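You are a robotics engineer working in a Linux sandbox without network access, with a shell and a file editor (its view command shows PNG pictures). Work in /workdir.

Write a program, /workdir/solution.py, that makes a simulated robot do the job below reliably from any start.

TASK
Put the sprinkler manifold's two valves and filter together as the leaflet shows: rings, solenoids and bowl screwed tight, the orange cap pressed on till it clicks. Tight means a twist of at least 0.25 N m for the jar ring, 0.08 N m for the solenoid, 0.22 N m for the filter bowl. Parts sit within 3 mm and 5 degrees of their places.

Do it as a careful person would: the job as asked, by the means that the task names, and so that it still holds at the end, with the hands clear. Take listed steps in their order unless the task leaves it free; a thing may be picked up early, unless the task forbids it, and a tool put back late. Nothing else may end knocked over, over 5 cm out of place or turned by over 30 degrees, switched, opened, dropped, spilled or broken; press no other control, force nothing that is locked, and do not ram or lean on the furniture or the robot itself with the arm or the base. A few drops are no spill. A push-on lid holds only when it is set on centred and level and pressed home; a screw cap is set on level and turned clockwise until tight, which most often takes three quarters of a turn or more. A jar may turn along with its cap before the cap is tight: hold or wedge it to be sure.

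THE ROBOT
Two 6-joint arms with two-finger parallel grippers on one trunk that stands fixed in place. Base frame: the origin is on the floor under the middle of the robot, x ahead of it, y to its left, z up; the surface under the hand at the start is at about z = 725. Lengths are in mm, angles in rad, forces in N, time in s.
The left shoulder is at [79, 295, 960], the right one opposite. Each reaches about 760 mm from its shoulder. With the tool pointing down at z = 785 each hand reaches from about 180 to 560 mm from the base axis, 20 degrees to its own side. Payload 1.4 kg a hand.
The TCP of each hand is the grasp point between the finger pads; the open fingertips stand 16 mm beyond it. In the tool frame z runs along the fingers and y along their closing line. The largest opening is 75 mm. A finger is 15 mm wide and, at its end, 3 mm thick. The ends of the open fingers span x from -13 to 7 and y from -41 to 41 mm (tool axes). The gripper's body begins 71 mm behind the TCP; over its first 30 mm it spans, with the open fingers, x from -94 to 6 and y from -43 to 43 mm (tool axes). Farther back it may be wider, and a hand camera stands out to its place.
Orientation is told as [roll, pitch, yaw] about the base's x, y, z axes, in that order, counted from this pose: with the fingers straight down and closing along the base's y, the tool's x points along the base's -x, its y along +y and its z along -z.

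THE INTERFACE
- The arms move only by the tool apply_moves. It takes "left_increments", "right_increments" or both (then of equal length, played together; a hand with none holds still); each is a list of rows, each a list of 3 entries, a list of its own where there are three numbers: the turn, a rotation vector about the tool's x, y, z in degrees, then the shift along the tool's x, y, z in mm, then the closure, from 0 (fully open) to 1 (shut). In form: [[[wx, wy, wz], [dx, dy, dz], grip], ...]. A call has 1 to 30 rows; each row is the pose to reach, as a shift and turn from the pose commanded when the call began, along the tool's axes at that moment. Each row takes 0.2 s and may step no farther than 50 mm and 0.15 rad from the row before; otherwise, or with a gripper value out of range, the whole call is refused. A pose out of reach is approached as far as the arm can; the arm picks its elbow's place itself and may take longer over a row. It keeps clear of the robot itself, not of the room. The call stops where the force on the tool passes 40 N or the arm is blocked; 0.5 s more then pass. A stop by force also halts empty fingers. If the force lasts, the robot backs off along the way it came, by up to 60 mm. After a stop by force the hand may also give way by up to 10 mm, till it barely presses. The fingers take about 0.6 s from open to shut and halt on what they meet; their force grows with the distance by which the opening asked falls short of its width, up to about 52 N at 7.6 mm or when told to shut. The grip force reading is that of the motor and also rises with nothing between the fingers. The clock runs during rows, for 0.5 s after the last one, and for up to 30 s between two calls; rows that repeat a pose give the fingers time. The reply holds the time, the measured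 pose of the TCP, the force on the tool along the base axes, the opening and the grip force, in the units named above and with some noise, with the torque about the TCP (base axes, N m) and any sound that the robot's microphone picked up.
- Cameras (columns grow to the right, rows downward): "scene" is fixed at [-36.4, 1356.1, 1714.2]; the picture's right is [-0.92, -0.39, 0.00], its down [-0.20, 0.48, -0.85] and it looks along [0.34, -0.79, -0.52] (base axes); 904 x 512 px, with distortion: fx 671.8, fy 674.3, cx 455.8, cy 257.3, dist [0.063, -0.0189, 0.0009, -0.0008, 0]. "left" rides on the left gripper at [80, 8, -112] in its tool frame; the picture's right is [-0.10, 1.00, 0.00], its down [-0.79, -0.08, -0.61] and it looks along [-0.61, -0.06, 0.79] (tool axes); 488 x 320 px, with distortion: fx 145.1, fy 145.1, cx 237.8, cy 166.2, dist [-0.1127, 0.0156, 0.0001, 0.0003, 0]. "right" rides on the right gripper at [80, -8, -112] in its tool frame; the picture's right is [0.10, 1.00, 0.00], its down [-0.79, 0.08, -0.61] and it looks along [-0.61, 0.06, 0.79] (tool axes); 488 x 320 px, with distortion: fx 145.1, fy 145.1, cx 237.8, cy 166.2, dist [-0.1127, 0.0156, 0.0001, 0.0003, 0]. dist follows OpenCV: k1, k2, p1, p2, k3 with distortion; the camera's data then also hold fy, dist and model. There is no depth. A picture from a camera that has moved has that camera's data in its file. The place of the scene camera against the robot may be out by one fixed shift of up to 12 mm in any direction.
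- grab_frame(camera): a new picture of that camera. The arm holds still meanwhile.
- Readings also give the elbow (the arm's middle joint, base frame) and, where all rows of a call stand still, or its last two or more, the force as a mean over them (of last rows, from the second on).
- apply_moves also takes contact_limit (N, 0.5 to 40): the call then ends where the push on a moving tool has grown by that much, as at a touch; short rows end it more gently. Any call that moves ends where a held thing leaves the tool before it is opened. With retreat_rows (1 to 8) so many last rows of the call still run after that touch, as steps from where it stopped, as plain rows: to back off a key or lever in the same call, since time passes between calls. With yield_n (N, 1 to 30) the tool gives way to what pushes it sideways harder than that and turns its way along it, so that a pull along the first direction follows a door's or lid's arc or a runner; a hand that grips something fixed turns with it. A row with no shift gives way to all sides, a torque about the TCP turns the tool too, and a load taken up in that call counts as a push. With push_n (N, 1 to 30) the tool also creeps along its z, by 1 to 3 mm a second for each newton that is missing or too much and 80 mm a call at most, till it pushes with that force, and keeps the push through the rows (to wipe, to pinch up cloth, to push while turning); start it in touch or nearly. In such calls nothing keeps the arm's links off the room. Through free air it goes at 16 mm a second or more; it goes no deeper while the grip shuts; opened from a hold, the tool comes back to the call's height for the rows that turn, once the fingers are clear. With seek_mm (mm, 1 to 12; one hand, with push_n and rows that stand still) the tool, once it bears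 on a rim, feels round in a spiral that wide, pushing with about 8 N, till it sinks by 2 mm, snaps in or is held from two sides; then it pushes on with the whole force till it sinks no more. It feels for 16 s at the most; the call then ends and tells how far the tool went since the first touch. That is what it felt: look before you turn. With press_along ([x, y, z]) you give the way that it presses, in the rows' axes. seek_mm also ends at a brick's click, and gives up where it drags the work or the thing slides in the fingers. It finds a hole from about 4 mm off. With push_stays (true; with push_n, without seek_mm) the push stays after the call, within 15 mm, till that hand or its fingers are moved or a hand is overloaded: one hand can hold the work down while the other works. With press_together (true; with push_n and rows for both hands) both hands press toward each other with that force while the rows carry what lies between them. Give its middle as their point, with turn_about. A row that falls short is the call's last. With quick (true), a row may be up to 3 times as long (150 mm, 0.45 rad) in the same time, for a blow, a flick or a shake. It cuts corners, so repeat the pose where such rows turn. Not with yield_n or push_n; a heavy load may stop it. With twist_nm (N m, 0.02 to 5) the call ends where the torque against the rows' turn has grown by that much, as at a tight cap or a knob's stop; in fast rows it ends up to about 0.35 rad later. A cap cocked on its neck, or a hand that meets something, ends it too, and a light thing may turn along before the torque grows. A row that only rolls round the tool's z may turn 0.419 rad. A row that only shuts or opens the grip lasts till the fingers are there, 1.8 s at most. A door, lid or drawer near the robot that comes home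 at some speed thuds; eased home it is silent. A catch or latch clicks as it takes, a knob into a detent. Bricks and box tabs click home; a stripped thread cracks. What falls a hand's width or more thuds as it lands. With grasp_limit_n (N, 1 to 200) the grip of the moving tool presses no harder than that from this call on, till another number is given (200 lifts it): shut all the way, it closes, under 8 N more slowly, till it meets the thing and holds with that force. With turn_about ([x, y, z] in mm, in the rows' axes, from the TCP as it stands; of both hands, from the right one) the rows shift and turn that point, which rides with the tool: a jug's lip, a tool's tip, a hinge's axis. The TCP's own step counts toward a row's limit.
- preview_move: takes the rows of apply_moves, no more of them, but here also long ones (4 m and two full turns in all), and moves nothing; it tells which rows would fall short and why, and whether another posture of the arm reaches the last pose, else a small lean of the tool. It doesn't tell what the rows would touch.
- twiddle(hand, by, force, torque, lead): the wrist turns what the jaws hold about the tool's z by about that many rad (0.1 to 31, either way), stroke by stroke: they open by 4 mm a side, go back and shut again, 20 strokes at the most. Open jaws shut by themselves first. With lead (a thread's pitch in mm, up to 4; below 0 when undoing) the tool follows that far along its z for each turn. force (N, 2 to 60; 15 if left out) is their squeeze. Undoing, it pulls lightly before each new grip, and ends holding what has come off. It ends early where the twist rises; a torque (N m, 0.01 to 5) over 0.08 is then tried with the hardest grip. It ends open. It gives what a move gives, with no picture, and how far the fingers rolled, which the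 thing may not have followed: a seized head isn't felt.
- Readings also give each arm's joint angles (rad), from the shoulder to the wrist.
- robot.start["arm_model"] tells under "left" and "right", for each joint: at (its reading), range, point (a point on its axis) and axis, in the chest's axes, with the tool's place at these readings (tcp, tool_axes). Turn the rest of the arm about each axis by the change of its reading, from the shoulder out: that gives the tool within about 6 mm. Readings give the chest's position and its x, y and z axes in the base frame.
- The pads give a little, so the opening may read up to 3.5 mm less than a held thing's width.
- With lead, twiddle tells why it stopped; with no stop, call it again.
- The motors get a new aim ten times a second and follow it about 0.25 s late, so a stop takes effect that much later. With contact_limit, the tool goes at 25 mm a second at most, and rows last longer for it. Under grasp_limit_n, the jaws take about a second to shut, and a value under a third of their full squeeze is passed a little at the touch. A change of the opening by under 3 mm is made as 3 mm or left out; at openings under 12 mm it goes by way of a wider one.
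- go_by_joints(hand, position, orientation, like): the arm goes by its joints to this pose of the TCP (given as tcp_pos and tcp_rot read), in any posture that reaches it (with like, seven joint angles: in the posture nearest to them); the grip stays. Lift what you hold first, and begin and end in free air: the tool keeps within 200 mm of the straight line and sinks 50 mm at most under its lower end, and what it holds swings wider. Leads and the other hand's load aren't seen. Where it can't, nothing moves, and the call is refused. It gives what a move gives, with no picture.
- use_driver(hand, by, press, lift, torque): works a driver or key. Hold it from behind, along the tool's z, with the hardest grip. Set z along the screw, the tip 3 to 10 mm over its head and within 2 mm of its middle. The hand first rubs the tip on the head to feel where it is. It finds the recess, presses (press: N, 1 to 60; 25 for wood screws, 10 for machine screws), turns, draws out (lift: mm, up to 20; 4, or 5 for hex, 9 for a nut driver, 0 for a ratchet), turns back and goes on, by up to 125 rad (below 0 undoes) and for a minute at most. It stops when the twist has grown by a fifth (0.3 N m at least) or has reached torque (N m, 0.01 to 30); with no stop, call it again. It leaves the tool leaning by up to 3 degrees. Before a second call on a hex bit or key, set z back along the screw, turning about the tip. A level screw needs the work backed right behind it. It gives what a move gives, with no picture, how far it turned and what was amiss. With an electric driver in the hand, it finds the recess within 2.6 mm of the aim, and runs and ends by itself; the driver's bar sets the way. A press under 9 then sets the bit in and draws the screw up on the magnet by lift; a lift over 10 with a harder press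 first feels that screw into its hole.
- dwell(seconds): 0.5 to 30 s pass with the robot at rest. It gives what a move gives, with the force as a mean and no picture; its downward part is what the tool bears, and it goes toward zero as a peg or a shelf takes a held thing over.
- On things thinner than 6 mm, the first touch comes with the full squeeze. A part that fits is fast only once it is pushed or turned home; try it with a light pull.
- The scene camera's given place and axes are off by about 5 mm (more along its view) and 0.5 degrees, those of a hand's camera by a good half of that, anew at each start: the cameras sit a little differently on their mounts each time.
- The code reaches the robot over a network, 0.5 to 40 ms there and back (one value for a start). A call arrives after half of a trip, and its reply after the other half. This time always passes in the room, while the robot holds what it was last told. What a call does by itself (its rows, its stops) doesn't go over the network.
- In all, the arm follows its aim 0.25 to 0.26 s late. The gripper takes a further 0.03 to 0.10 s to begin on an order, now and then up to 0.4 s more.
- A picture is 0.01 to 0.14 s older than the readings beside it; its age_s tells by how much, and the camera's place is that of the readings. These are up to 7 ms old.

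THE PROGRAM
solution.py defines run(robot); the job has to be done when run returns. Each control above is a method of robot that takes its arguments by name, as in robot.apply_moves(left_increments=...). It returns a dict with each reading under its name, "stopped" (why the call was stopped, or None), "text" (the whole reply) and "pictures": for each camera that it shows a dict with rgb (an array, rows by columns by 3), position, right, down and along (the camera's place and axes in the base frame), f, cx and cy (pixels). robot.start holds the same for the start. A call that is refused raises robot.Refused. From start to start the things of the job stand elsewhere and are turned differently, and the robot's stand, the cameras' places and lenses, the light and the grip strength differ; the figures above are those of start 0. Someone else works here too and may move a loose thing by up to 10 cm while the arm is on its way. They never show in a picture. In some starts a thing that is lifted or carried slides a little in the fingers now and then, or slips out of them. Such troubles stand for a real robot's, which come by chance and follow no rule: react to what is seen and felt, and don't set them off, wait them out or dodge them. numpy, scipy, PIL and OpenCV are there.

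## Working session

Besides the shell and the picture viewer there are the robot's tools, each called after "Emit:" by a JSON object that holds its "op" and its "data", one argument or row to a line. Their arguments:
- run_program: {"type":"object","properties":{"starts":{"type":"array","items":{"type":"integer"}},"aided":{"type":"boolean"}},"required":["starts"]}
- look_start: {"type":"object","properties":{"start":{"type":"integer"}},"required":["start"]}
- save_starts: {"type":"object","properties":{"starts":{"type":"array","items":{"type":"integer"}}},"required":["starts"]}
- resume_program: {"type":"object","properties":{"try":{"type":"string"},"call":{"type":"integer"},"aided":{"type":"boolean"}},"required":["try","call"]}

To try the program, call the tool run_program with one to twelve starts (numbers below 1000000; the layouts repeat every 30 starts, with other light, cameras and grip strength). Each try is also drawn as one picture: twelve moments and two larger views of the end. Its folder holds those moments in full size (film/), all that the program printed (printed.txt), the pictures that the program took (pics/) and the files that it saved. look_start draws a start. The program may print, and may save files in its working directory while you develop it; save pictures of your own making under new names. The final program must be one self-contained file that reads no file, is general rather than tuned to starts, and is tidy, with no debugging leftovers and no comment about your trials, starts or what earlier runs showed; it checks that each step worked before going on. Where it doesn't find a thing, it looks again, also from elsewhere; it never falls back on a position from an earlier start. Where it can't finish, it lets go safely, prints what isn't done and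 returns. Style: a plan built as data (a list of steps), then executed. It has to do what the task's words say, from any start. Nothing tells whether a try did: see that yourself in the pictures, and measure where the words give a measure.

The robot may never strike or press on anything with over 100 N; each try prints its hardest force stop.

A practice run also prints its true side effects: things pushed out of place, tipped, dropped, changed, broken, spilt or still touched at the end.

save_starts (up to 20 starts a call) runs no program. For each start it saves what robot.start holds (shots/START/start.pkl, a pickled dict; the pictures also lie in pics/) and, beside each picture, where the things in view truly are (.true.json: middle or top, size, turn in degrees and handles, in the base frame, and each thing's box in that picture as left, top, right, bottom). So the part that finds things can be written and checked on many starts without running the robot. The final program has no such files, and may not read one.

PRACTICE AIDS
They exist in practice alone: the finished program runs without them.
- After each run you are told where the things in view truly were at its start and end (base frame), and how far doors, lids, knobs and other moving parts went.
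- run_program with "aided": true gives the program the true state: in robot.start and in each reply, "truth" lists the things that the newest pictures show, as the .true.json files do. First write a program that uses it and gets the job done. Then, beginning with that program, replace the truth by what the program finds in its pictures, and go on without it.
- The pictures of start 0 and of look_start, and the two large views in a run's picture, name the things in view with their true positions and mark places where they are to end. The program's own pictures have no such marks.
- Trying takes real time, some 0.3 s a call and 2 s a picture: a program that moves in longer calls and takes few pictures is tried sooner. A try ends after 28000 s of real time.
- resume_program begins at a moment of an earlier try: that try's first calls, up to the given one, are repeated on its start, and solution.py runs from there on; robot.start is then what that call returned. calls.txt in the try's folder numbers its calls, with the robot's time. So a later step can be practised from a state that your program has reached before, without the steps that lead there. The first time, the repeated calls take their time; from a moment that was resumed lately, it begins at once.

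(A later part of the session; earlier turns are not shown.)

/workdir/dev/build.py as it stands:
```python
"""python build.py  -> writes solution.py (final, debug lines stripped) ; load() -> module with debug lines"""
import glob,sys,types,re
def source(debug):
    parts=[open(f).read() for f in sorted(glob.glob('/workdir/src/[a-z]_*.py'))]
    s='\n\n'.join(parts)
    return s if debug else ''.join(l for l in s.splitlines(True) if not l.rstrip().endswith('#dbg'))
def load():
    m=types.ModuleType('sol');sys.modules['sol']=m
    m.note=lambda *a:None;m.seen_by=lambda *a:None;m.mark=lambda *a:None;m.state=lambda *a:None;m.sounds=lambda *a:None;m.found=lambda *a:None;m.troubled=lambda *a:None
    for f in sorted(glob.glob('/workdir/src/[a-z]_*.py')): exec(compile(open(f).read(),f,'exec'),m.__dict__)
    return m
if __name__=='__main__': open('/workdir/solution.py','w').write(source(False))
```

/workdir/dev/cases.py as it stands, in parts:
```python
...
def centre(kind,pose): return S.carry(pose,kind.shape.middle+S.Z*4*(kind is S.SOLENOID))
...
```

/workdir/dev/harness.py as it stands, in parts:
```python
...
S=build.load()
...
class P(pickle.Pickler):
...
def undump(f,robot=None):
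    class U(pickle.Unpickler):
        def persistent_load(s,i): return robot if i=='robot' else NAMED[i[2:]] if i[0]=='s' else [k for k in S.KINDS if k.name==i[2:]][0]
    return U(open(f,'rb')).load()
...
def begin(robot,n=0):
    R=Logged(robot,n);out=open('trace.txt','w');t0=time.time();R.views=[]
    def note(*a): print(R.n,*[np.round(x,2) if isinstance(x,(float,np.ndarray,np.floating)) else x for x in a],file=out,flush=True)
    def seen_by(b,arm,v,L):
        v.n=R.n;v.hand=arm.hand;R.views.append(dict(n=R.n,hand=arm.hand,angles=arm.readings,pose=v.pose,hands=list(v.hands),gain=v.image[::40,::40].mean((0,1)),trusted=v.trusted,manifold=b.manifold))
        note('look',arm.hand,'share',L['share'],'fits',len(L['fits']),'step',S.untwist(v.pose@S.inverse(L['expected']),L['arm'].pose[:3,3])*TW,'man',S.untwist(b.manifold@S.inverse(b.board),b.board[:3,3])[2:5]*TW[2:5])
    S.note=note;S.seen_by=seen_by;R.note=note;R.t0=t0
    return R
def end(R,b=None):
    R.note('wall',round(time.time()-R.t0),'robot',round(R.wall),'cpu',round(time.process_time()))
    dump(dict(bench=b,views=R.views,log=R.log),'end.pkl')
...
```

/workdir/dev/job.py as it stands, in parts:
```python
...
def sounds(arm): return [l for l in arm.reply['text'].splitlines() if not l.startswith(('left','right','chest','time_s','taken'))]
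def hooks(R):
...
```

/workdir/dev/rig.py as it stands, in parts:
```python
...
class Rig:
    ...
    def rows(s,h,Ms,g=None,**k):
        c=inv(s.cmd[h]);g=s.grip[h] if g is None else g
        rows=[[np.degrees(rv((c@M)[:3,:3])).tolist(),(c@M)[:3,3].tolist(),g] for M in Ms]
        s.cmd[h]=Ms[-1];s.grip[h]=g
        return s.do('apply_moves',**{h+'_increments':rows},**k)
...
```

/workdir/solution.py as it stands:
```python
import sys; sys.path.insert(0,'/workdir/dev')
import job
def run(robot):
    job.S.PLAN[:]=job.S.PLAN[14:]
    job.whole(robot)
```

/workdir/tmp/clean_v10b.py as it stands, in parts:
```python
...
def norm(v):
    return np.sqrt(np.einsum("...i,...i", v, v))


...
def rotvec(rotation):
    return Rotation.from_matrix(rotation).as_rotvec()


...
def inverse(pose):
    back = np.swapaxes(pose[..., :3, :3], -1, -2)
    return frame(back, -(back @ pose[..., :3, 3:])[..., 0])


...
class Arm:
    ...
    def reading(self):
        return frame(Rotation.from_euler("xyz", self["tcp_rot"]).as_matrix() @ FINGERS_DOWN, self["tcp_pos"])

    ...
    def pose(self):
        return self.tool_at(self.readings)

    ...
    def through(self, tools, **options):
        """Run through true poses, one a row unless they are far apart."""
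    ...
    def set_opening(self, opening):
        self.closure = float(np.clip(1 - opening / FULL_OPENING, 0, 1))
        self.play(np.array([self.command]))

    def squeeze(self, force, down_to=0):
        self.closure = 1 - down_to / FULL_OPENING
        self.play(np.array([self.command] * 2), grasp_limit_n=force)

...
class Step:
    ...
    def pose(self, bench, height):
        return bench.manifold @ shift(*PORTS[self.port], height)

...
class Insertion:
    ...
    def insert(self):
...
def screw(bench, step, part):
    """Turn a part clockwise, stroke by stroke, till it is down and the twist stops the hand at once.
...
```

```bash
cd /workdir; cp tmp/clean_v10b.py solution.py; for s in 7 104 143 100 5 53 120 17 13 15 18 21; do echo "== $s"; awk '/BEGIN 1 /{f=1} f' runs/035_start$s/trace.txt | awk '/ touch /{gsub(/[\[\]]/," ");printf "%s ", $7; next} / press /{gsub(/[\[\]]/," ");printf "P%s:%s%s ", $3,$6,($0~/snap/?"*":""); next} /TROUBLE|stopped|STEP|SLID/{print; next}' | cut -c1-400; grep -E "TROUBLE filter|SLID" runs/035_start$s/trace.txt | cut -c1-200; done
```

```text
== 7
179 STEP orange cap filter [452.1   90.01  -7.77] 0
182 TROUBLE orange cap Missed('the orange cap has moved') reach_for<grasp<take<bring
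186 STEP orange cap filter [449.86  90.01  -7.82] 0
205 STEP orange cap filter [347.42  90.01   4.48] 0
127.43 127.9 126.48 126.89 127.4 125.89 127.53 126.91 126.28 127.36 126.48 127.56 127.15 125.47 127.7 126.59 125.76 127.36 125.35 127.77 127.56 124.36 P4:-4.37 P8:-9.35 P12:-11.67 P16:-14.05* 321 STEP orange cap filter [  0.71   1.36 119.27] 0
64 TROUBLE filter bowl Slipped('the filter bowl slipped out of the fingers') play<follow<travel<approach<put_in<bring<bring
== 104
161 STEP orange cap filter [326.87 180.01 -11.41] 0
182 STEP orange cap filter [350.58  90.01  -7.54] 0
125.01 125.77 125.86 126.15 125.97 124.06 P4:-3.93 P8:-5.56 P12:-7.02 P16:-8.86 P20:-10.94 P24:-13.44 238 STEP orange cap filter [  0.33   3.08 120.06] 0
== 143
167 STEP orange cap filter [351.72  90.01  -7.61] 0
126.67 126.68 120.46 P4:-2.34 P8:-3.41 P12:-5.01 P16:-5.95 P20:-7.61 P24:-10.45 212 STEP orange cap filter [  1.37   1.41 120.75] 0
== 100
171 STEP orange cap filter [451.02 180.01 -11.65] 0
190 STEP orange cap filter [365.11  90.01   4.58] 0
128.25 128.07 127.63 127.5 128.93 127.57 127.95 127.44 125.18 128.06 126.83 127.92 128.27 126.56 128.31 127.71 126.93 128.19 126.53 127.72 128.19 123.34 P4:-2.23 P8:-6.56 P12:-9.53 P16:-11.96 P20:-14.63* 308 STEP orange cap filter [  0.7    3.19 118.32] 0
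69 hold [-12.  -8.  -8. -13. -18. -20. -20. -16. -33. -29. -30.] SLID [-1.74  3.25  0.13  3.63]
85 hold [-10.  -5.  -6.  -8.  -9. -14. -14. -15.  -4. -14. -13. -12. -25. -32. -32.] SLID [-4.31  2.68  0.05  4.59]
== 5
170 STEP orange cap filter [317.38   0.    -0.37] 0
123.85 P4:-4.31 P8:-5.45 P12:-6.66 P16:-7.67 P20:-9.67* 206 STEP orange cap filter [  0.36   1.26 119.31] 0
== 53
174 STEP orange cap filter [350.74  90.01  -7.69] 0
119.06 P4:-2.14 P8:-3.5 P12:-4.84 P16:-6.18 P20:-7.16 P24:-10.15 213 STEP orange cap filter [  0.72   1.44 120.59] 0
== 120
168 STEP orange cap filter [381.27   0.    -0.3 ] 0
124.43 P4:-4.01 P8:-6.84 P12:-7.66 P16:-9.75 P20:-12.11* 202 STEP orange cap filter [  0.34   0.68 118.64] 0
68 hold [-13.  -4.  -4.  -5. -10.  -7.  -4. -28. -35. -31. -32.] SLID [-1.95  5.47  0.27 -5.98]
== 17
171 STEP orange cap filter [378.49   1.66   0.01] 0
122.95 P4:-3.69 P8:-4.35 P12:-5.68 P16:-7.59* 203 STEP orange cap filter [  0.38   1.69 119.48] 0
== 13
179 STEP orange cap filter [415.29   0.   -11.86] 0
122.38 P4:-3.74 P8:-5.57 P12:-7.08 P16:-9.89* 215 STEP orange cap filter [  0.41   0.79 119.57] 0
== 15
155 STEP orange cap filter [364.25   0.   -11.9 ] 0
123.01 P4:-4.43 P8:-5.62 P12:-7.15 P16:-9.64* 189 STEP orange cap filter [  0.75   1.23 119.28] 0
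== 18
169 STEP orange cap filter [321.43   0.   -11.81] 0
128.72 127.22 126.83 127.23 122. P4:-1.88 P8:-3.45 P12:-5.44 P16:-8.39* 216 STEP orange cap filter [  0.76   1.54 119.33] 0
47 hold [  1.   1.   1.   1.  -7.  -7.  -6.  -8. -32. -32. -29.] SLID [ 3.18 -2.84 -0.02  5.24]
68 hold [ -6.  -4.  -4.  -4.  -4.  -4.  -4. -36. -33. -32. -37.] SLID [-2.78 -1.68  0.1   3.03]
== 21
171 STEP orange cap filter [304.18   0.   -12.18] 0
128.36 129.87 128.35 130.06 126.39 129.91 124.41 P4:-3.87 P8:-5.43 P12:-6.76 P16:-8.49 P20:-10.35* 228 STEP orange cap filter [  0.27   1.43 119.17] 0
```

```bash
cd /workdir/dev; cat > t102.py <<'EOF'
from harness import *
import sys,glob
for d in sorted(glob.glob('../runs/035_*')+glob.glob('../runs/033_*')+glob.glob('../runs/030_*')):
    e=undump(d+'/end.pkl');L=e['log']
    H=[(l['n'],x[7:]) for l in L for x in l['text'].splitlines() if x.startswith('heard')]
    z=[(t['name'][-4:],t['centre'][2],t.get('tilt')) for l in L if l.get('truth') for t in l['truth'] if t['name'] in('flush cap','filter bowl') and 'centre' in t][-2:]
    print(d[8:],L[-1]['n'],H[-5:],z)
EOF
python t102.py; tail -5 ../runs/035_start143/printed.txt; ls ../runs/035_start143
```

```text
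030_start10 286 [] [('bowl', 822.0, 0), (' cap', 865.0, 0)]
030_start100 306 [] [('bowl', 823.0, 0), (' cap', 865.0, 0)]
030_start104 426 [(418, 'snap')] [('bowl', 822.0, 0), (' cap', 864.0, 0)]
030_start110 312 [(304, 'snap')] [('bowl', 823.0, 0), (' cap', 864.0, 0)]
030_start120 278 [(270, 'snap')] [('bowl', 822.0, 0), (' cap', 864.0, 0)]
030_start134 283 [(275, 'snap'), (276, 'pop')] [('bowl', 822.0, 0), (' cap', 865.0, 0)]
030_start14 294 [] [('bowl', 822.0, 0), (' cap', 865.0, 0)]
030_start143 302 [(292, 'snap')] [('bowl', 822.0, 0), (' cap', 864.0, 0)]
030_start3 310 [] [('bowl', 822.0, 0), (' cap', 865.0, 0)]
030_start5 351 [(342, 'snap')] [('bowl', 822.0, 0), (' cap', 864.0, 0)]
030_start53 312 [(302, 'snap')] [('bowl', 822.0, 0), (' cap', 864.0, 0)]
030_start7 620 [(612, 'snap')] [('bowl', 822.0, 0), (' cap', 864.0, 0)]
033_start100 225 [] [('bowl', 822.0, 0), (' cap', 865.0, 0)]
033_start104 290 [] [('bowl', 822.0, 0), (' cap', 865.0, 0)]
033_start110 207 [(192, 'snap')] [('bowl', 823.0, 0), (' cap', 864.0, 0)]
033_start12 223 [(207, 'snap')] [('bowl', 822.0, 0), (' cap', 864.0, 0)]
033_start120 237 [(228, 'snap')] [('bowl', 822.0, 0), (' cap', 864.0, 0)]
033_start134 223 [] [('bowl', 822.0, 0), (' cap', 865.0, 0)]
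033_start143 207 [] [('bowl', 822.0, 0), (' cap', 865.0, 0)]
033_start17 235 [(226, 'snap')] [('bowl', 822.0, 0), (' cap', 864.0, 0)]
033_start3 226 [(211, 'snap')] [('bowl', 822.0, 0), (' cap', 864.0, 0)]
033_start5 261 [(198, 'snap')] [('bowl', 829.0, 6), (' cap', 870.0, 7)]
033_start53 214 [] [('bowl', 822.0, 0), (' cap', 865.0, 0)]
033_start7 220 [(210, 'snap')] [('bowl', 823.0, 0), (' cap', 864.0, 0)]
035_start100 310 [(302, 'snap')] [('bowl', 823.0, 0), (' cap', 864.0, 0)]
035_start104 240 [] [('bowl', 822.0, 0), (' cap', 865.0, 0)]
035_start120 204 [(196, 'snap')] [('bowl', 822.0, 0), (' cap', 864.0, 0)]
035_start13 217 [(209, 'snap')] [('bowl', 822.0, 0), (' cap', 864.0, 0)]
035_start143 215 [] [('bowl', 822.0, 0), (' cap', 865.0, 0)]
035_start15 192 [(183, 'snap')] [('bowl', 822.0, 0), (' cap', 864.0, 0)]
035_start17 205 [(197, 'snap')] [('bowl', 822.0, 0), (' cap', 864.0, 0)]
035_start18 218 [(210, 'snap')] [('bowl', 822.0, 0), (' cap', 864.0, 0)]
035_start21 230 [(222, 'snap')] [('bowl', 822.0, 0), (' cap', 864.0, 0)]
035_start5 209 [(200, 'snap')] [('bowl', 822.0, 0), (' cap', 864.0, 0)]
035_start53 216 [] [('bowl', 822.0, 0), (' cap', 865.0, 0)]
035_start7 324 [(315, 'snap'), (316, 'pop')] [('bowl', 822.0, 0), (' cap', 865.0, 0)]
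The valves and the filter are put together.
calls.txt
cases
end.pkl
film
film.png
pics
printed.txt
solution.py
trace.txt
```

```bash
cd /workdir; ls runs/029_start121; head -c 600 runs/029_start121/calls.txt; grep -l -i "snap" runs/029_*/calls.txt
```

```text
calls.txt
film
film.png
pics
printed.txt
solution.py
1 0.9 s go_by_joints
2 3.3 s apply_moves
3 4.1 s go_by_joints
4 6.4 s apply_moves
5 6.5 s grab_frame
6 8.8 s apply_moves
7 8.8 s grab_frame
8 11.9 s apply_moves
9 11.9 s grab_frame
10 13.8 s apply_moves
11 13.8 s grab_frame
12 15.8 s apply_moves
13 15.9 s grab_frame
14 17.8 s apply_moves
15 17.8 s grab_frame
16 20.6 s apply_moves
17 20.7 s grab_frame
18 23.9 s apply_moves
19 26.7 s apply_moves
20 26.8 s grab_frame
21 29.3 s apply_moves
22 29.3 s grab_frame
23 32.8 s apply_moves
24 32.8 s grab_frame
25 34.9 s apply_moves
26 34.9 s grab_frame
27 36.8 s apply_moves
28 36.9 s grab_frame
29 38.5 s 
```

```bash
cd /workdir/dev; cat > t103.py <<'EOF'
from harness import *
import sys,glob,re
for d in sys.argv[1:]:
    e=undump('../runs/'+d+'/end.pkl');L=e['log'];print('==',d);rows=[]
    def snap(i,step):
        while 0<=i<len(L) and not L[i].get('truth'): i+=step
        return L[i]['truth'] if 0<=i<len(L) else []
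    for i,l in enumerate(L):
        if 'twist_nm' in l['args']:
            h='left' if 'left_increments' in l['args'] else 'right';p=np.array(l[h+'_tcp_pos']);tq=l['args']['twist_nm']
            name='solenoid' if tq<.2 else 'jar ring' if abs(tq/.275-round(tq/.275*4)/4)<.01 else 'filter bowl'
            def get(T):
                T=[t for t in T if t['name']==name and 'centre' in t];return min(T,key=lambda t:S.norm(t['centre']-p)) if T else None
            a,b=get(snap(i,-1)),get(snap(i+1,1))
            if a and b: rows.append((name,round(p[1]/40),l['n'],f"{(a['yaw']-b['yaw']+60)%360-60:.0f}@{b['centre'][2]:.0f}"+('S%.2f'%l[h+'_moment'][2] if l['stopped'] else '')))
    import itertools
    for k,g in itertools.groupby(rows,key=lambda r:(r[0],)):
        g=list(g);print(k[0],g[-1][2],len(g),' '.join(r[3] for r in (g if k[0]!='filter bowl' else g[-7:])))
EOF
python t103.py 035_start7 035_start100 035_start104 035_start143 035_start5 035_start13 035_start15 035_start18 035_start21 035_start120 035_start17 035_start53; ls ../runs | grep -E "^02[4-8]" | tr '\n' ' '; grep -m3 -o "stopped in row.*torque.*" ../runs/035_start7/trace.txt; python - <<'EOF'
from harness import *
L=undump('../runs/035_start7/end.pkl')['log']
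print([l['stopped'] for l in L if 'twist_nm' in l['args'] and l['stopped']])
EOF
```

```text
== 035_start7
filter bowl 166 11 0@826 -1@825 -1@824 0@823 0@822S-0.11 0@822S-0.28 0@822S-0.26
== 035_start100
filter bowl 158 10 0@827 -1@826 0@825 0@824 -1@823 0@823S-0.11 0@823S-0.22
== 035_start104
filter bowl 148 14 0@825 0@825 0@824 0@823 0@823S-0.19 0@822S-0.36 0@822S-0.36
== 035_start143
filter bowl 154 12 0@826 0@825 0@824 0@823 0@823S-0.13 0@822S-0.21 0@822S-0.07
== 035_start5
filter bowl 157 12 0@826 0@825 0@824 -1@823 0@823S-0.14 0@823S-0.24 0@822S-0.21
== 035_start13
filter bowl 166 12 0@826 0@825 0@824 0@823 0@823S-0.20 0@822S-0.34 0@822S-0.29
== 035_start15
filter bowl 142 12 0@826 0@825 0@824 0@823 0@823S-0.18 0@822S-0.16 0@822S0.00
== 035_start18
filter bowl 156 12 0@826 0@825 0@824 0@823 0@823S-0.21 0@823S-0.27 0@822S-0.20
== 035_start21
filter bowl 158 12 0@826 0@825 0@825 0@823 0@822S-0.28 0@822S-0.16 1@822S-0.11
== 035_start120
filter bowl 155 12 0@826 0@825 0@824 0@823 0@823S-0.22 0@822S-0.32 0@822S-0.22
== 035_start17
filter bowl 158 12 0@826 0@825 0@824 0@823 0@823S-0.16 0@823S-0.31 -1@822S0.07
== 035_start53
filter bowl 160 12 0@826 0@825 0@824 0@823 0@823S-0.15 0@822S-0.22 0@822S-0.24
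024_start30 024_start31 024_start35 024_start37 024_start38 024_start40 024_start42 024_start46 024_start53 024_start55 024_start56 024_start58 025_start31 026_start61 026_start65 026_start66 026_start69 026_start72 026_start73 026_start75 026_start76 026_start77 026_start78 026_start86 026_start88 027_start100 027_start104 027_start109 027_start110 027_start112 027_start114 027_start116 027_start118 027_start119 027_start93 027_start97 027_start99 028_start104 028_start110 028_start12 028_start14 028_start16 028_start21 028_start27 028_start3 028_start46 028_start5 028_start76 028_start9 ['stopped in row 6 (left hand): the torque grew by the amount asked; the commanded pose is now the measured one', 'stopped in row 2 (left hand): the torque grew by the amount asked; the commanded pose is now the measured one', 'stopped in row 3 (left hand): the torque grew by the amount asked; the commanded pose is now the measured one']
```

```bash
cd /workdir/dev; sed -i 's/get(snap(i,-1))/get(snap(i-1,-1))/' t103.py; python t103.py 035_start7 035_start100 035_start104 035_start143 035_start5 035_start13 035_start15 035_start18 035_start21 035_start120 035_start17 035_start53 | grep -v == ; sed -i "s/(g if k\[0\]!='filter bowl' else g\[-7:\])/g[-5:]/; s/key=lambda r:(r\[0\],)/key=lambda r:(r[0],r[1])/" t103.py; python t103.py 027_start100 027_start104 027_start109 027_start110 027_start112 027_start114 027_start116 027_start118 027_start119 027_start93 027_start97 027_start99 2>&1 | grep -v "filter bowl" | cut -c1-120
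```

```text
filter bowl 166 11 130@826 128@825 128@824 129@823 21@822S-0.11 -2@822S-0.28 0@822S-0.26
filter bowl 158 10 128@827 128@826 129@825 129@824 128@823 15@823S-0.11 4@823S-0.22
filter bowl 148 14 89@825 90@825 90@824 90@823 58@823S-0.19 3@822S-0.36 2@822S-0.36
filter bowl 154 12 109@826 109@825 109@824 108@823 66@823S-0.13 6@822S-0.21 1@822S-0.07
filter bowl 157 12 109@826 109@825 110@824 108@823 61@823S-0.14 4@823S-0.24 3@822S-0.21
filter bowl 166 12 108@826 108@825 109@824 108@823 64@823S-0.20 2@822S-0.34 1@822S-0.29
filter bowl 142 12 109@826 109@825 109@824 109@823 77@823S-0.18 3@822S-0.16 2@822S0.00
filter bowl 156 12 110@826 110@825 108@824 110@823 92@823S-0.21 3@823S-0.27 2@822S-0.20
filter bowl 158 12 109@826 109@825 109@825 109@823 71@822S-0.28 2@822S-0.16 1@822S-0.11
filter bowl 155 12 109@826 109@825 108@824 109@823 77@823S-0.22 5@822S-0.32 2@822S-0.22
filter bowl 158 12 109@826 109@825 109@824 109@823 57@823S-0.16 6@823S-0.31 5@822S0.07
filter bowl 160 12 108@826 109@825 108@824 108@823 59@823S-0.15 4@822S-0.22 2@822S-0.24
== 027_start100
== 027_start104
== 027_start109
== 027_start110
== 027_start112
== 027_start114
== 027_start116
== 027_start118
== 027_start119
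== 027_start93
== 027_start97
== 027_start99
```

```bash
cd /workdir; ls runs/035_start100/cases | sed -n '/screw/p' | tail -3; grep -E "^(15[0-9]|16[0-4]) " runs/035_start100/trace.txt | grep -v look | cut -c1-160; cat > dev/e36.py <<'EOF'
from job import *
import glob
def run(robot):
    R=begin(robot);f=sorted(glob.glob('/workdir/runs/035_start100/cases/*screw.pkl'))[-1]
    c=undump(f,R);R.n=c['n'];R.g=c['g'];hooks(R);b=c['b'];step=S.PLAN[14];D=S.DEG;part=c['part']
    arm=min(b.arms,key=lambda a:S.norm(a.pose[:3,3]-part.middle));say=S.note
    def yaw(): return [(t['yaw'],t['centre'][2]) for t in R.truth if t['name']=='filter bowl']
    try:
        arm.squeeze(part.kind.squeeze);start=arm.pose;aim=arm.aim;centre=part.pose[:3,3];say('start',yaw(),np.array(arm['moment']))
        for a in [1,2,3,4,5,6,7,8,10,12,14,16,18,20,16,12,9,6,4,2,0,-2,-4,-6,-8,-10,-13,-16,-20,-25,-30,-35]:
            t=S.arc(aim,centre,0,a*D,9)[-1];ok=arm.through([t,t,t])
            say(a,'hand',-S.rotvec((arm.pose@S.inverse(start))[:3,:3])[2]/D,'M',np.array(arm['moment']),'F',np.array(arm['wrist_force']),yaw(),*sounds(arm))
    except Exception: say('CRASH',traceback.format_exc())
    finally: R.views=[];end(R,b)
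EOF
cat > solution.py <<'EOF'
import sys; sys.path.insert(0,'/workdir/dev')
from e36 import run
EOF
```

```text
0151_screw.pkl
0156_screw.pkl
0161_screw.pkl
151 refit filter bowl 1 [ 0.02 -0.02 -0.   -0.68 -0.77 -0.08] 0.59
151 screw filter bowl (39,86,84.6) t0 TRUE t0 err(-0.3,-0.1,-1.4)
151 drag [-0.28 -0.23] lag [0.2  1.15] lead [-0.63  2.15] h 39.11
153 turn 14.89 38.1 34.6 STALL []
156 refit filter bowl 1 [ 0.18 -0.19 -0.   -0.68 -0.9  -0.08] 0.59
156 screw filter bowl (39,86,84.4) t0 TRUE t0 err(-1.0,-0.4,-1.6)
156 drag [-0.33  0.01] lag [-0.35  0.81] lead [-0.4   2.14] h 38.91
158 turn 3.64 37.0 34.9 STALL []
161 refit filter bowl 1 [ 0.12 -0.09 -0.   -0.77 -0.91  0.06] 0.59
161 screw filter bowl (38,85,84.4) t0 TRUE t0 err(-0.8,0.1,-1.6)
```

Emit:
{"op": "resume_program", "data": {
  "try": "035_start100",
  "call": 161,
  "aided": true
}}

```text
start 100: the program ran to its end; ended at 347 s after 27 calls; force stops 0; side effects: irr bowl is still touched; picture: runs/036_start100/film.png
truly, at the start (base frame, mm): diaphragm middle [424.0, 273.0, 750.0], turned 176.0 degrees; spring middle [369.0, 129.0, 734.0], turned -114.0 degrees; bonnet middle [377.0, 198.0, 748.0], turned 81.0 degrees; plunger middle [408.0, -24.0, 752.0], turned -172.0 degrees; diaphragm middle [466.0, 213.0, 750.0], turned -98.0 degrees; spring middle [385.0, 81.0, 734.0], turned 38.0 degrees; bonnet middle [556.0, 205.0, 760.0], turned 81.0 degrees; plunger middle [508.0, -153.0, 752.0], turned 103.0 degrees; gasket middle [532.0, -212.0, 747.0], turned -90.0 degrees; filter screen middle [668.0, -304.0, 772.0], turned -65.0 degrees; jar ring middle [628.0, 282.0, 746.0], turned -90.0 degrees; solenoid middle [369.0, -26.0, 738.0], turned 123.0 degrees; jar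 ring middle [628.0, 196.0, 746.0], turned -90.0 degrees; solenoid middle [359.0, -257.0, 738.0], turned 160.0 degrees; filter bowl middle [582.0, -289.0, 759.0], turned 159.0 degrees; flush cap middle [369.0, -314.0, 732.0], turned 10.0 degrees
truly, at the end (base frame, mm): diaphragm middle [424.0, 273.0, 750.0], turned 175.0 degrees; spring middle [369.0, 129.0, 734.0], turned -114.0 degrees; bonnet middle [377.0, 198.0, 748.0], turned 81.0 degrees; plunger middle [408.0, -24.0, 752.0], turned -172.0 degrees; diaphragm middle [466.0, 213.0, 750.0], turned -98.0 degrees; spring middle [385.0, 81.0, 734.0], turned 38.0 degrees; bonnet middle [556.0, 205.0, 760.0], turned 80.0 degrees; plunger middle [508.0, -153.0, 752.0], turned 103.0 degrees; gasket middle [532.0, -212.0, 747.0], turned -90.0 degrees; filter screen middle [668.0, -304.0, 772.0], turned -65.0 degrees; jar ring middle [628.0, 282.0, 746.0], turned -90.0 degrees; solenoid middle [369.0, -26.0, 738.0], turned 123.0 degrees; jar ring middle [628.0, 196.0, 746.0], turned -90.0 degrees; solenoid middle [359.0, -257.0, 738.0], turned 160.0 degrees; filter bowl middle [578.0, 85.0, 823.0], turned -174.0 degrees; flush cap middle [369.0, -314.0, 732.0], turned 10.0 degrees
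```

```bash
cd /workdir; cp tmp/clean_v10b.py solution.py; cat runs/036_start100/trace.txt | cut -c1-200
```

```text
162 start [(169.0, 823.0)] [-0.17 -0.26 -0.21]
163 1 hand 0.35 M [0.06 0.2  0.23] F [-1.4  1.7 -1. ] [(168.0, 823.0)]
164 2 hand 1.23 M [0.1  0.13 0.12] F [ 9.3 -6.6  0.3] [(168.0, 823.0)]
165 3 hand 2.1 M [0.11 0.07 0.2 ] F [ 7.1 -6.3 -0.1] [(168.0, 823.0)]
166 4 hand 3.0 M [0.22 0.29 0.24] F [ 8.3 -4.9  0. ] [(168.0, 823.0)]
167 5 hand 3.69 M [0.26 0.22 0.28] F [ 9.1 -6.4 -0.7] [(168.0, 823.0)]
168 6 hand 4.84 M [0.18 0.26 0.34] F [ 7.1 -5.8  0. ] [(167.0, 823.0)]
169 7 hand 5.75 M [0.2  0.27 0.29] F [ 7.8 -5.6 -1.2] [(166.0, 823.0)]
170 8 hand 6.82 M [0.17 0.29 0.28] F [ 7.6 -5.4  0.5] [(165.0, 823.0)]
171 10 hand 8.5 M [0.2  0.27 0.33] F [ 7.1 -5.1  0.4] [(164.0, 823.0)]
172 12 hand 9.88 M [0.3  0.24 0.52] F [ 8.4 -5.5 -1. ] [(163.0, 823.0)]
173 14 hand 11.45 M [0.3  0.25 0.61] F [ 8.1 -6.7 -0.4] [(162.0, 823.0)]
174 16 hand 13.69 M [0.17 0.14 0.58] F [ 2.9 -3.2 -0.4] [(162.0, 823.0)]
175 18 hand 15.82 M [0.21 0.27 0.57] F [ 8.1 -5.3 -1.8] [(162.0, 823.0)]
176 20 hand 17.29 M [0.27 0.21 0.76] F [ 8.9 -5.7 -1.6] [(162.0, 823.0)]
177 16 hand 15.64 M [-0.02 -0.05 -0.1 ] F [ 0.8  3.1 -2. ] [(163.0, 823.0)]
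178 12 hand 12.53 M [-0.12 -0.12 -0.26] F [-5.6  5.4 -0.3] [(165.0, 822.0)]
179 9 hand 10.02 M [-0.03  0.07 -0.27] F [-4.5  5.6  0. ] [(167.0, 823.0)]
180 6 hand 6.95 M [-0.16 -0.12 -0.36] F [-5.9  7.4 -2. ] [(170.0, 823.0)]
181 4 hand 4.86 M [-0.12 -0.01 -0.3 ] F [-5.5  5.8 -2.3] [(172.0, 823.0)]
182 2 hand 3.23 M [-0.02  0.06 -0.29] F [-6.2  6.5 -0.5] [(174.0, 823.0)]
183 0 hand 0.95 M [-0.05  0.13 -0.27] F [-5.9  7.1  0.8] [(176.0, 823.0)]
184 -2 hand -0.99 M [ 0.1   0.11 -0.22] F [-4.8  6.  -0.6] [(178.0, 823.0)]
185 -4 hand -2.79 M [ 0.08  0.23 -0.26] F [-5.6  7.3 -0.3] [(180.0, 823.0)]
186 -6 hand -4.93 M [ 0.06  0.26 -0.19] F [-6.7  9.3  0.3] [(-178.0, 823.0)]
187 -8 hand -7.12 M [ 0.14  0.35 -0.2 ] F [-3.7  5.7 -0.6] [(-176.0, 823.0)]
188 -10 hand -9.15 M [ 0.12  0.29 -0.13] F [-6.4  7.  -0.5] [(-174.0, 823.0)]
188 CRASH Traceback (most recent call last):
  File "/workdir/dev/e36.py", line 11, in run
    t=S.arc(aim,centre,0,a*D,9)[-1];ok=arm.through([t,t,t])
                                       ~~~~~~~~~~~^^^^^^^^^
  File "/workdir/src/e_arm.py", line 275, in through
    self.check_reach(angles)
    ~~~~~~~~~~~~~~~~^^^^^^^^
  File "/workdir/src/e_arm.py", line 254, in check_reach
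    raise Trouble("a move is out of reach")
sol.Trouble: a move is out of reach

188 wall 100 robot 99 cpu 1
```

```bash
cd /workdir; cat > dev/e37.py <<'EOF'
from job import *
import glob
def ramp(R,b,arm,part,name,back=40,more=24):
    D=S.DEG;say=S.note;aim=arm.aim;centre=part.pose[:3,3];start=arm.pose;w=arm['opening']
    def yaw():
        T=[t for t in R.truth if t['name']==name and 'centre' in t];t=min(T,key=lambda t:S.norm(t['centre'][:2]-centre[:2])) if T else None
        return t['yaw'] if t else np.nan
    def go(a):
        t=S.arc(aim,centre,0,a*D,9)[-1];arm.through([t,t,t,t]);p=arm.reading[:3,3];c=p+(centre-arm.pose[:3,3])
        M=np.array(arm['moment'])+np.cross(p-c,arm['wrist_force'])/1000
        return -S.rotvec((arm.pose@S.inverse(start))[:3,:3])[2]/D,M[2],yaw(),' '.join(sounds(arm))
    A=list(range(3,back+more+1,3));base={a:go(a) for a in A};B=list(range(back-3,-1,-3));go(back+3);go(back)
    base_b={a:go(a) for a in B};go(back);y0=yaw();arm.squeeze(part.kind.squeeze);say('RAMP',name,'as left',y0,'gripped',yaw())
    for a in B: r=go(a);say('back',a,'hand %.1f M %.2f base %.2f net %.2f'%(r[0],r[1],base_b[a][1],r[1]-base_b[a][1]),'past',(y0-r[2]+180)%360-180,r[3])
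    for a in A: r=go(a);say('fwd',a,'hand %.1f M %.2f base %.2f net %.2f'%(r[0],r[1],base[a][1],r[1]-base[a][1]),'past',(y0-r[2]+180)%360-180,r[3])
    arm.through([arm.pose]);arm.set_opening(w);go(0)
def run(robot):
    R=begin(robot);f=sorted(glob.glob('/workdir/runs/035_start100/cases/*screw.pkl'))[-1]
    c=undump(f,R);R.n=c['n'];R.g=c['g'];hooks(R);b=c['b'];part=c['part']
    arm=min(b.arms,key=lambda a:S.norm(a.pose[:3,3]-part.middle))
    try: ramp(R,b,arm,part,'filter bowl',48,30)
    except Exception: S.note('CRASH',traceback.format_exc())
    finally: R.views=[];end(R,b)
EOF
cat > solution.py <<'EOF'
import sys; sys.path.insert(0,'/workdir/dev')
from e37 import run
EOF
```

```text
(no output)
```

Emit:
{"op": "resume_program", "data": {
  "try": "035_start100",
  "call": 161,
  "aided": true
}}

```text
start 100: the program ran to its end; ended at 440 s after 91 calls; force stops 0; side effects: none; picture: runs/037_start100/film.png
truly, at the start (base frame, mm): diaphragm middle [424.0, 273.0, 750.0], turned 176.0 degrees; spring middle [369.0, 129.0, 734.0], turned -114.0 degrees; bonnet middle [377.0, 198.0, 748.0], turned 81.0 degrees; plunger middle [408.0, -24.0, 752.0], turned -172.0 degrees; diaphragm middle [466.0, 213.0, 750.0], turned -98.0 degrees; spring middle [385.0, 81.0, 734.0], turned 38.0 degrees; bonnet middle [556.0, 205.0, 760.0], turned 81.0 degrees; plunger middle [508.0, -153.0, 752.0], turned 103.0 degrees; gasket middle [532.0, -212.0, 747.0], turned -90.0 degrees; filter screen middle [668.0, -304.0, 772.0], turned -65.0 degrees; jar ring middle [628.0, 282.0, 746.0], turned -90.0 degrees; solenoid middle [369.0, -26.0, 738.0], turned 123.0 degrees; jar ring middle [628.0, 196.0, 746.0], turned -90.0 degrees; solenoid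 middle [359.0, -257.0, 738.0], turned 160.0 degrees; filter bowl middle [582.0, -289.0, 759.0], turned 159.0 degrees; flush cap middle [369.0, -314.0, 732.0], turned 10.0 degrees
truly, at the end (base frame, mm): diaphragm middle [424.0, 273.0, 750.0], turned 175.0 degrees; spring middle [369.0, 129.0, 734.0], turned -114.0 degrees; bonnet middle [377.0, 198.0, 748.0], turned 81.0 degrees; plunger middle [408.0, -24.0, 752.0], turned -172.0 degrees; diaphragm middle [466.0, 213.0, 750.0], turned -98.0 degrees; spring middle [385.0, 81.0, 734.0], turned 38.0 degrees; bonnet middle [556.0, 205.0, 760.0], turned 80.0 degrees; plunger middle [508.0, -153.0, 752.0], turned 103.0 degrees; gasket middle [532.0, -212.0, 747.0], turned -90.0 degrees; filter screen middle [668.0, -304.0, 772.0], turned -65.0 degrees; jar ring middle [628.0, 282.0, 746.0], turned -90.0 degrees; solenoid middle [369.0, -26.0, 738.0], turned 123.0 degrees; jar ring middle [628.0, 196.0, 746.0], turned -90.0 degrees; solenoid middle [359.0, -257.0, 738.0], turned 160.0 degrees; filter bowl middle [581.0, 86.0, 822.0], turned 162.0 degrees; flush cap middle [369.0, -314.0, 732.0], turned 10.0 degrees
```

```bash
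cd /workdir; cp tmp/clean_v10b.py solution.py; cat runs/037_start100/trace.txt | cut -c1-200
```

```text
207 RAMP filter bowl as left 168.0 gripped 168.0
208 back 45 hand 46.2 M -0.36 base -0.06 net -0.29 past -1.0 
209 back 42 hand 43.2 M -0.32 base -0.06 net -0.26 past -4.0 
210 back 39 hand 40.3 M -0.32 base -0.04 net -0.28 past -7.0 
211 back 36 hand 37.3 M -0.28 base -0.09 net -0.19 past -10.0 
212 back 33 hand 33.8 M -0.28 base -0.04 net -0.24 past -13.0 
213 back 30 hand 30.6 M -0.19 base -0.03 net -0.16 past -16.0 
214 back 27 hand 28.2 M -0.05 base -0.07 net 0.02 past -19.0 
215 back 24 hand 24.9 M -0.14 base -0.04 net -0.10 past -22.0 
216 back 21 hand 21.7 M -0.06 base -0.04 net -0.02 past -25.0 
217 back 18 hand 19.0 M -0.08 base -0.07 net -0.00 past -28.0 
218 back 15 hand 15.7 M -0.06 base -0.05 net -0.01 past -31.0 
219 back 12 hand 12.4 M -0.07 base -0.03 net -0.04 past -34.0 
220 back 9 hand 9.9 M -0.07 base -0.02 net -0.05 past -37.0 
221 back 6 hand 7.0 M -0.04 base -0.03 net -0.01 past -39.0 
222 back 3 hand 4.0 M -0.07 base -0.05 net -0.02 past -43.0 
223 back 0 hand 1.2 M -0.10 base -0.04 net -0.06 past -45.0 
224 fwd 3 hand 3.1 M 0.03 base -0.02 net 0.05 past -43.0 
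225 fwd 6 hand 5.2 M 0.09 base 0.05 net 0.04 past -41.0 
226 fwd 9 hand 8.1 M 0.03 base 0.01 net 0.02 past -38.0 
227 fwd 12 hand 10.8 M 0.05 base 0.03 net 0.01 past -35.0 
228 fwd 15 hand 13.9 M 0.10 base 0.02 net 0.08 past -32.0 
229 fwd 18 hand 17.1 M 0.08 base 0.04 net 0.04 past -29.0 
230 fwd 21 hand 20.0 M 0.11 base 0.07 net 0.04 past -26.0 
231 fwd 24 hand 22.7 M 0.10 base 0.02 net 0.08 past -23.0 
232 fwd 27 hand 25.7 M 0.12 base 0.06 net 0.06 past -20.0 
233 fwd 30 hand 28.4 M 0.12 base 0.06 net 0.06 past -18.0 
234 fwd 33 hand 31.7 M 0.18 base 0.04 net 0.14 past -15.0 
235 fwd 36 hand 34.3 M 0.21 base 0.04 net 0.17 past -12.0 
236 fwd 39 hand 37.3 M 0.26 base 0.04 net 0.22 past -9.0 
237 fwd 42 hand 40.2 M 0.23 base 0.06 net 0.17 past -6.0 
238 fwd 45 hand 43.0 M 0.27 base 0.07 net 0.20 past -3.0 
239 fwd 48 hand 45.7 M 0.34 base 0.05 net 0.29 past -1.0 
240 fwd 51 hand 48.6 M 0.32 base 0.09 net 0.23 past 2.0 
241 fwd 54 hand 51.7 M 0.42 base 0.05 net 0.37 past 5.0 
242 fwd 57 hand 53.6 M 0.69 base 0.05 net 0.64 past 6.0 
243 fwd 60 hand 55.9 M 0.69 base 0.06 net 0.63 past 6.0 
244 fwd 63 hand 59.5 M 0.62 base 0.03 net 0.59 past 6.0 
245 fwd 66 hand 63.4 M 0.39 base 0.05 net 0.34 past 6.0 
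246 fwd 69 hand 67.0 M 0.25 base 0.09 net 0.16 past 6.0 
247 fwd 72 hand 69.3 M 0.51 base 0.05 net 0.46 past 6.0 
248 fwd 75 hand 71.6 M 0.65 base 0.07 net 0.58 past 6.0 
249 fwd 78 hand 74.8 M 0.60 base 0.07 net 0.53 past 6.0 
252 wall 242 robot 242 cpu 1
```

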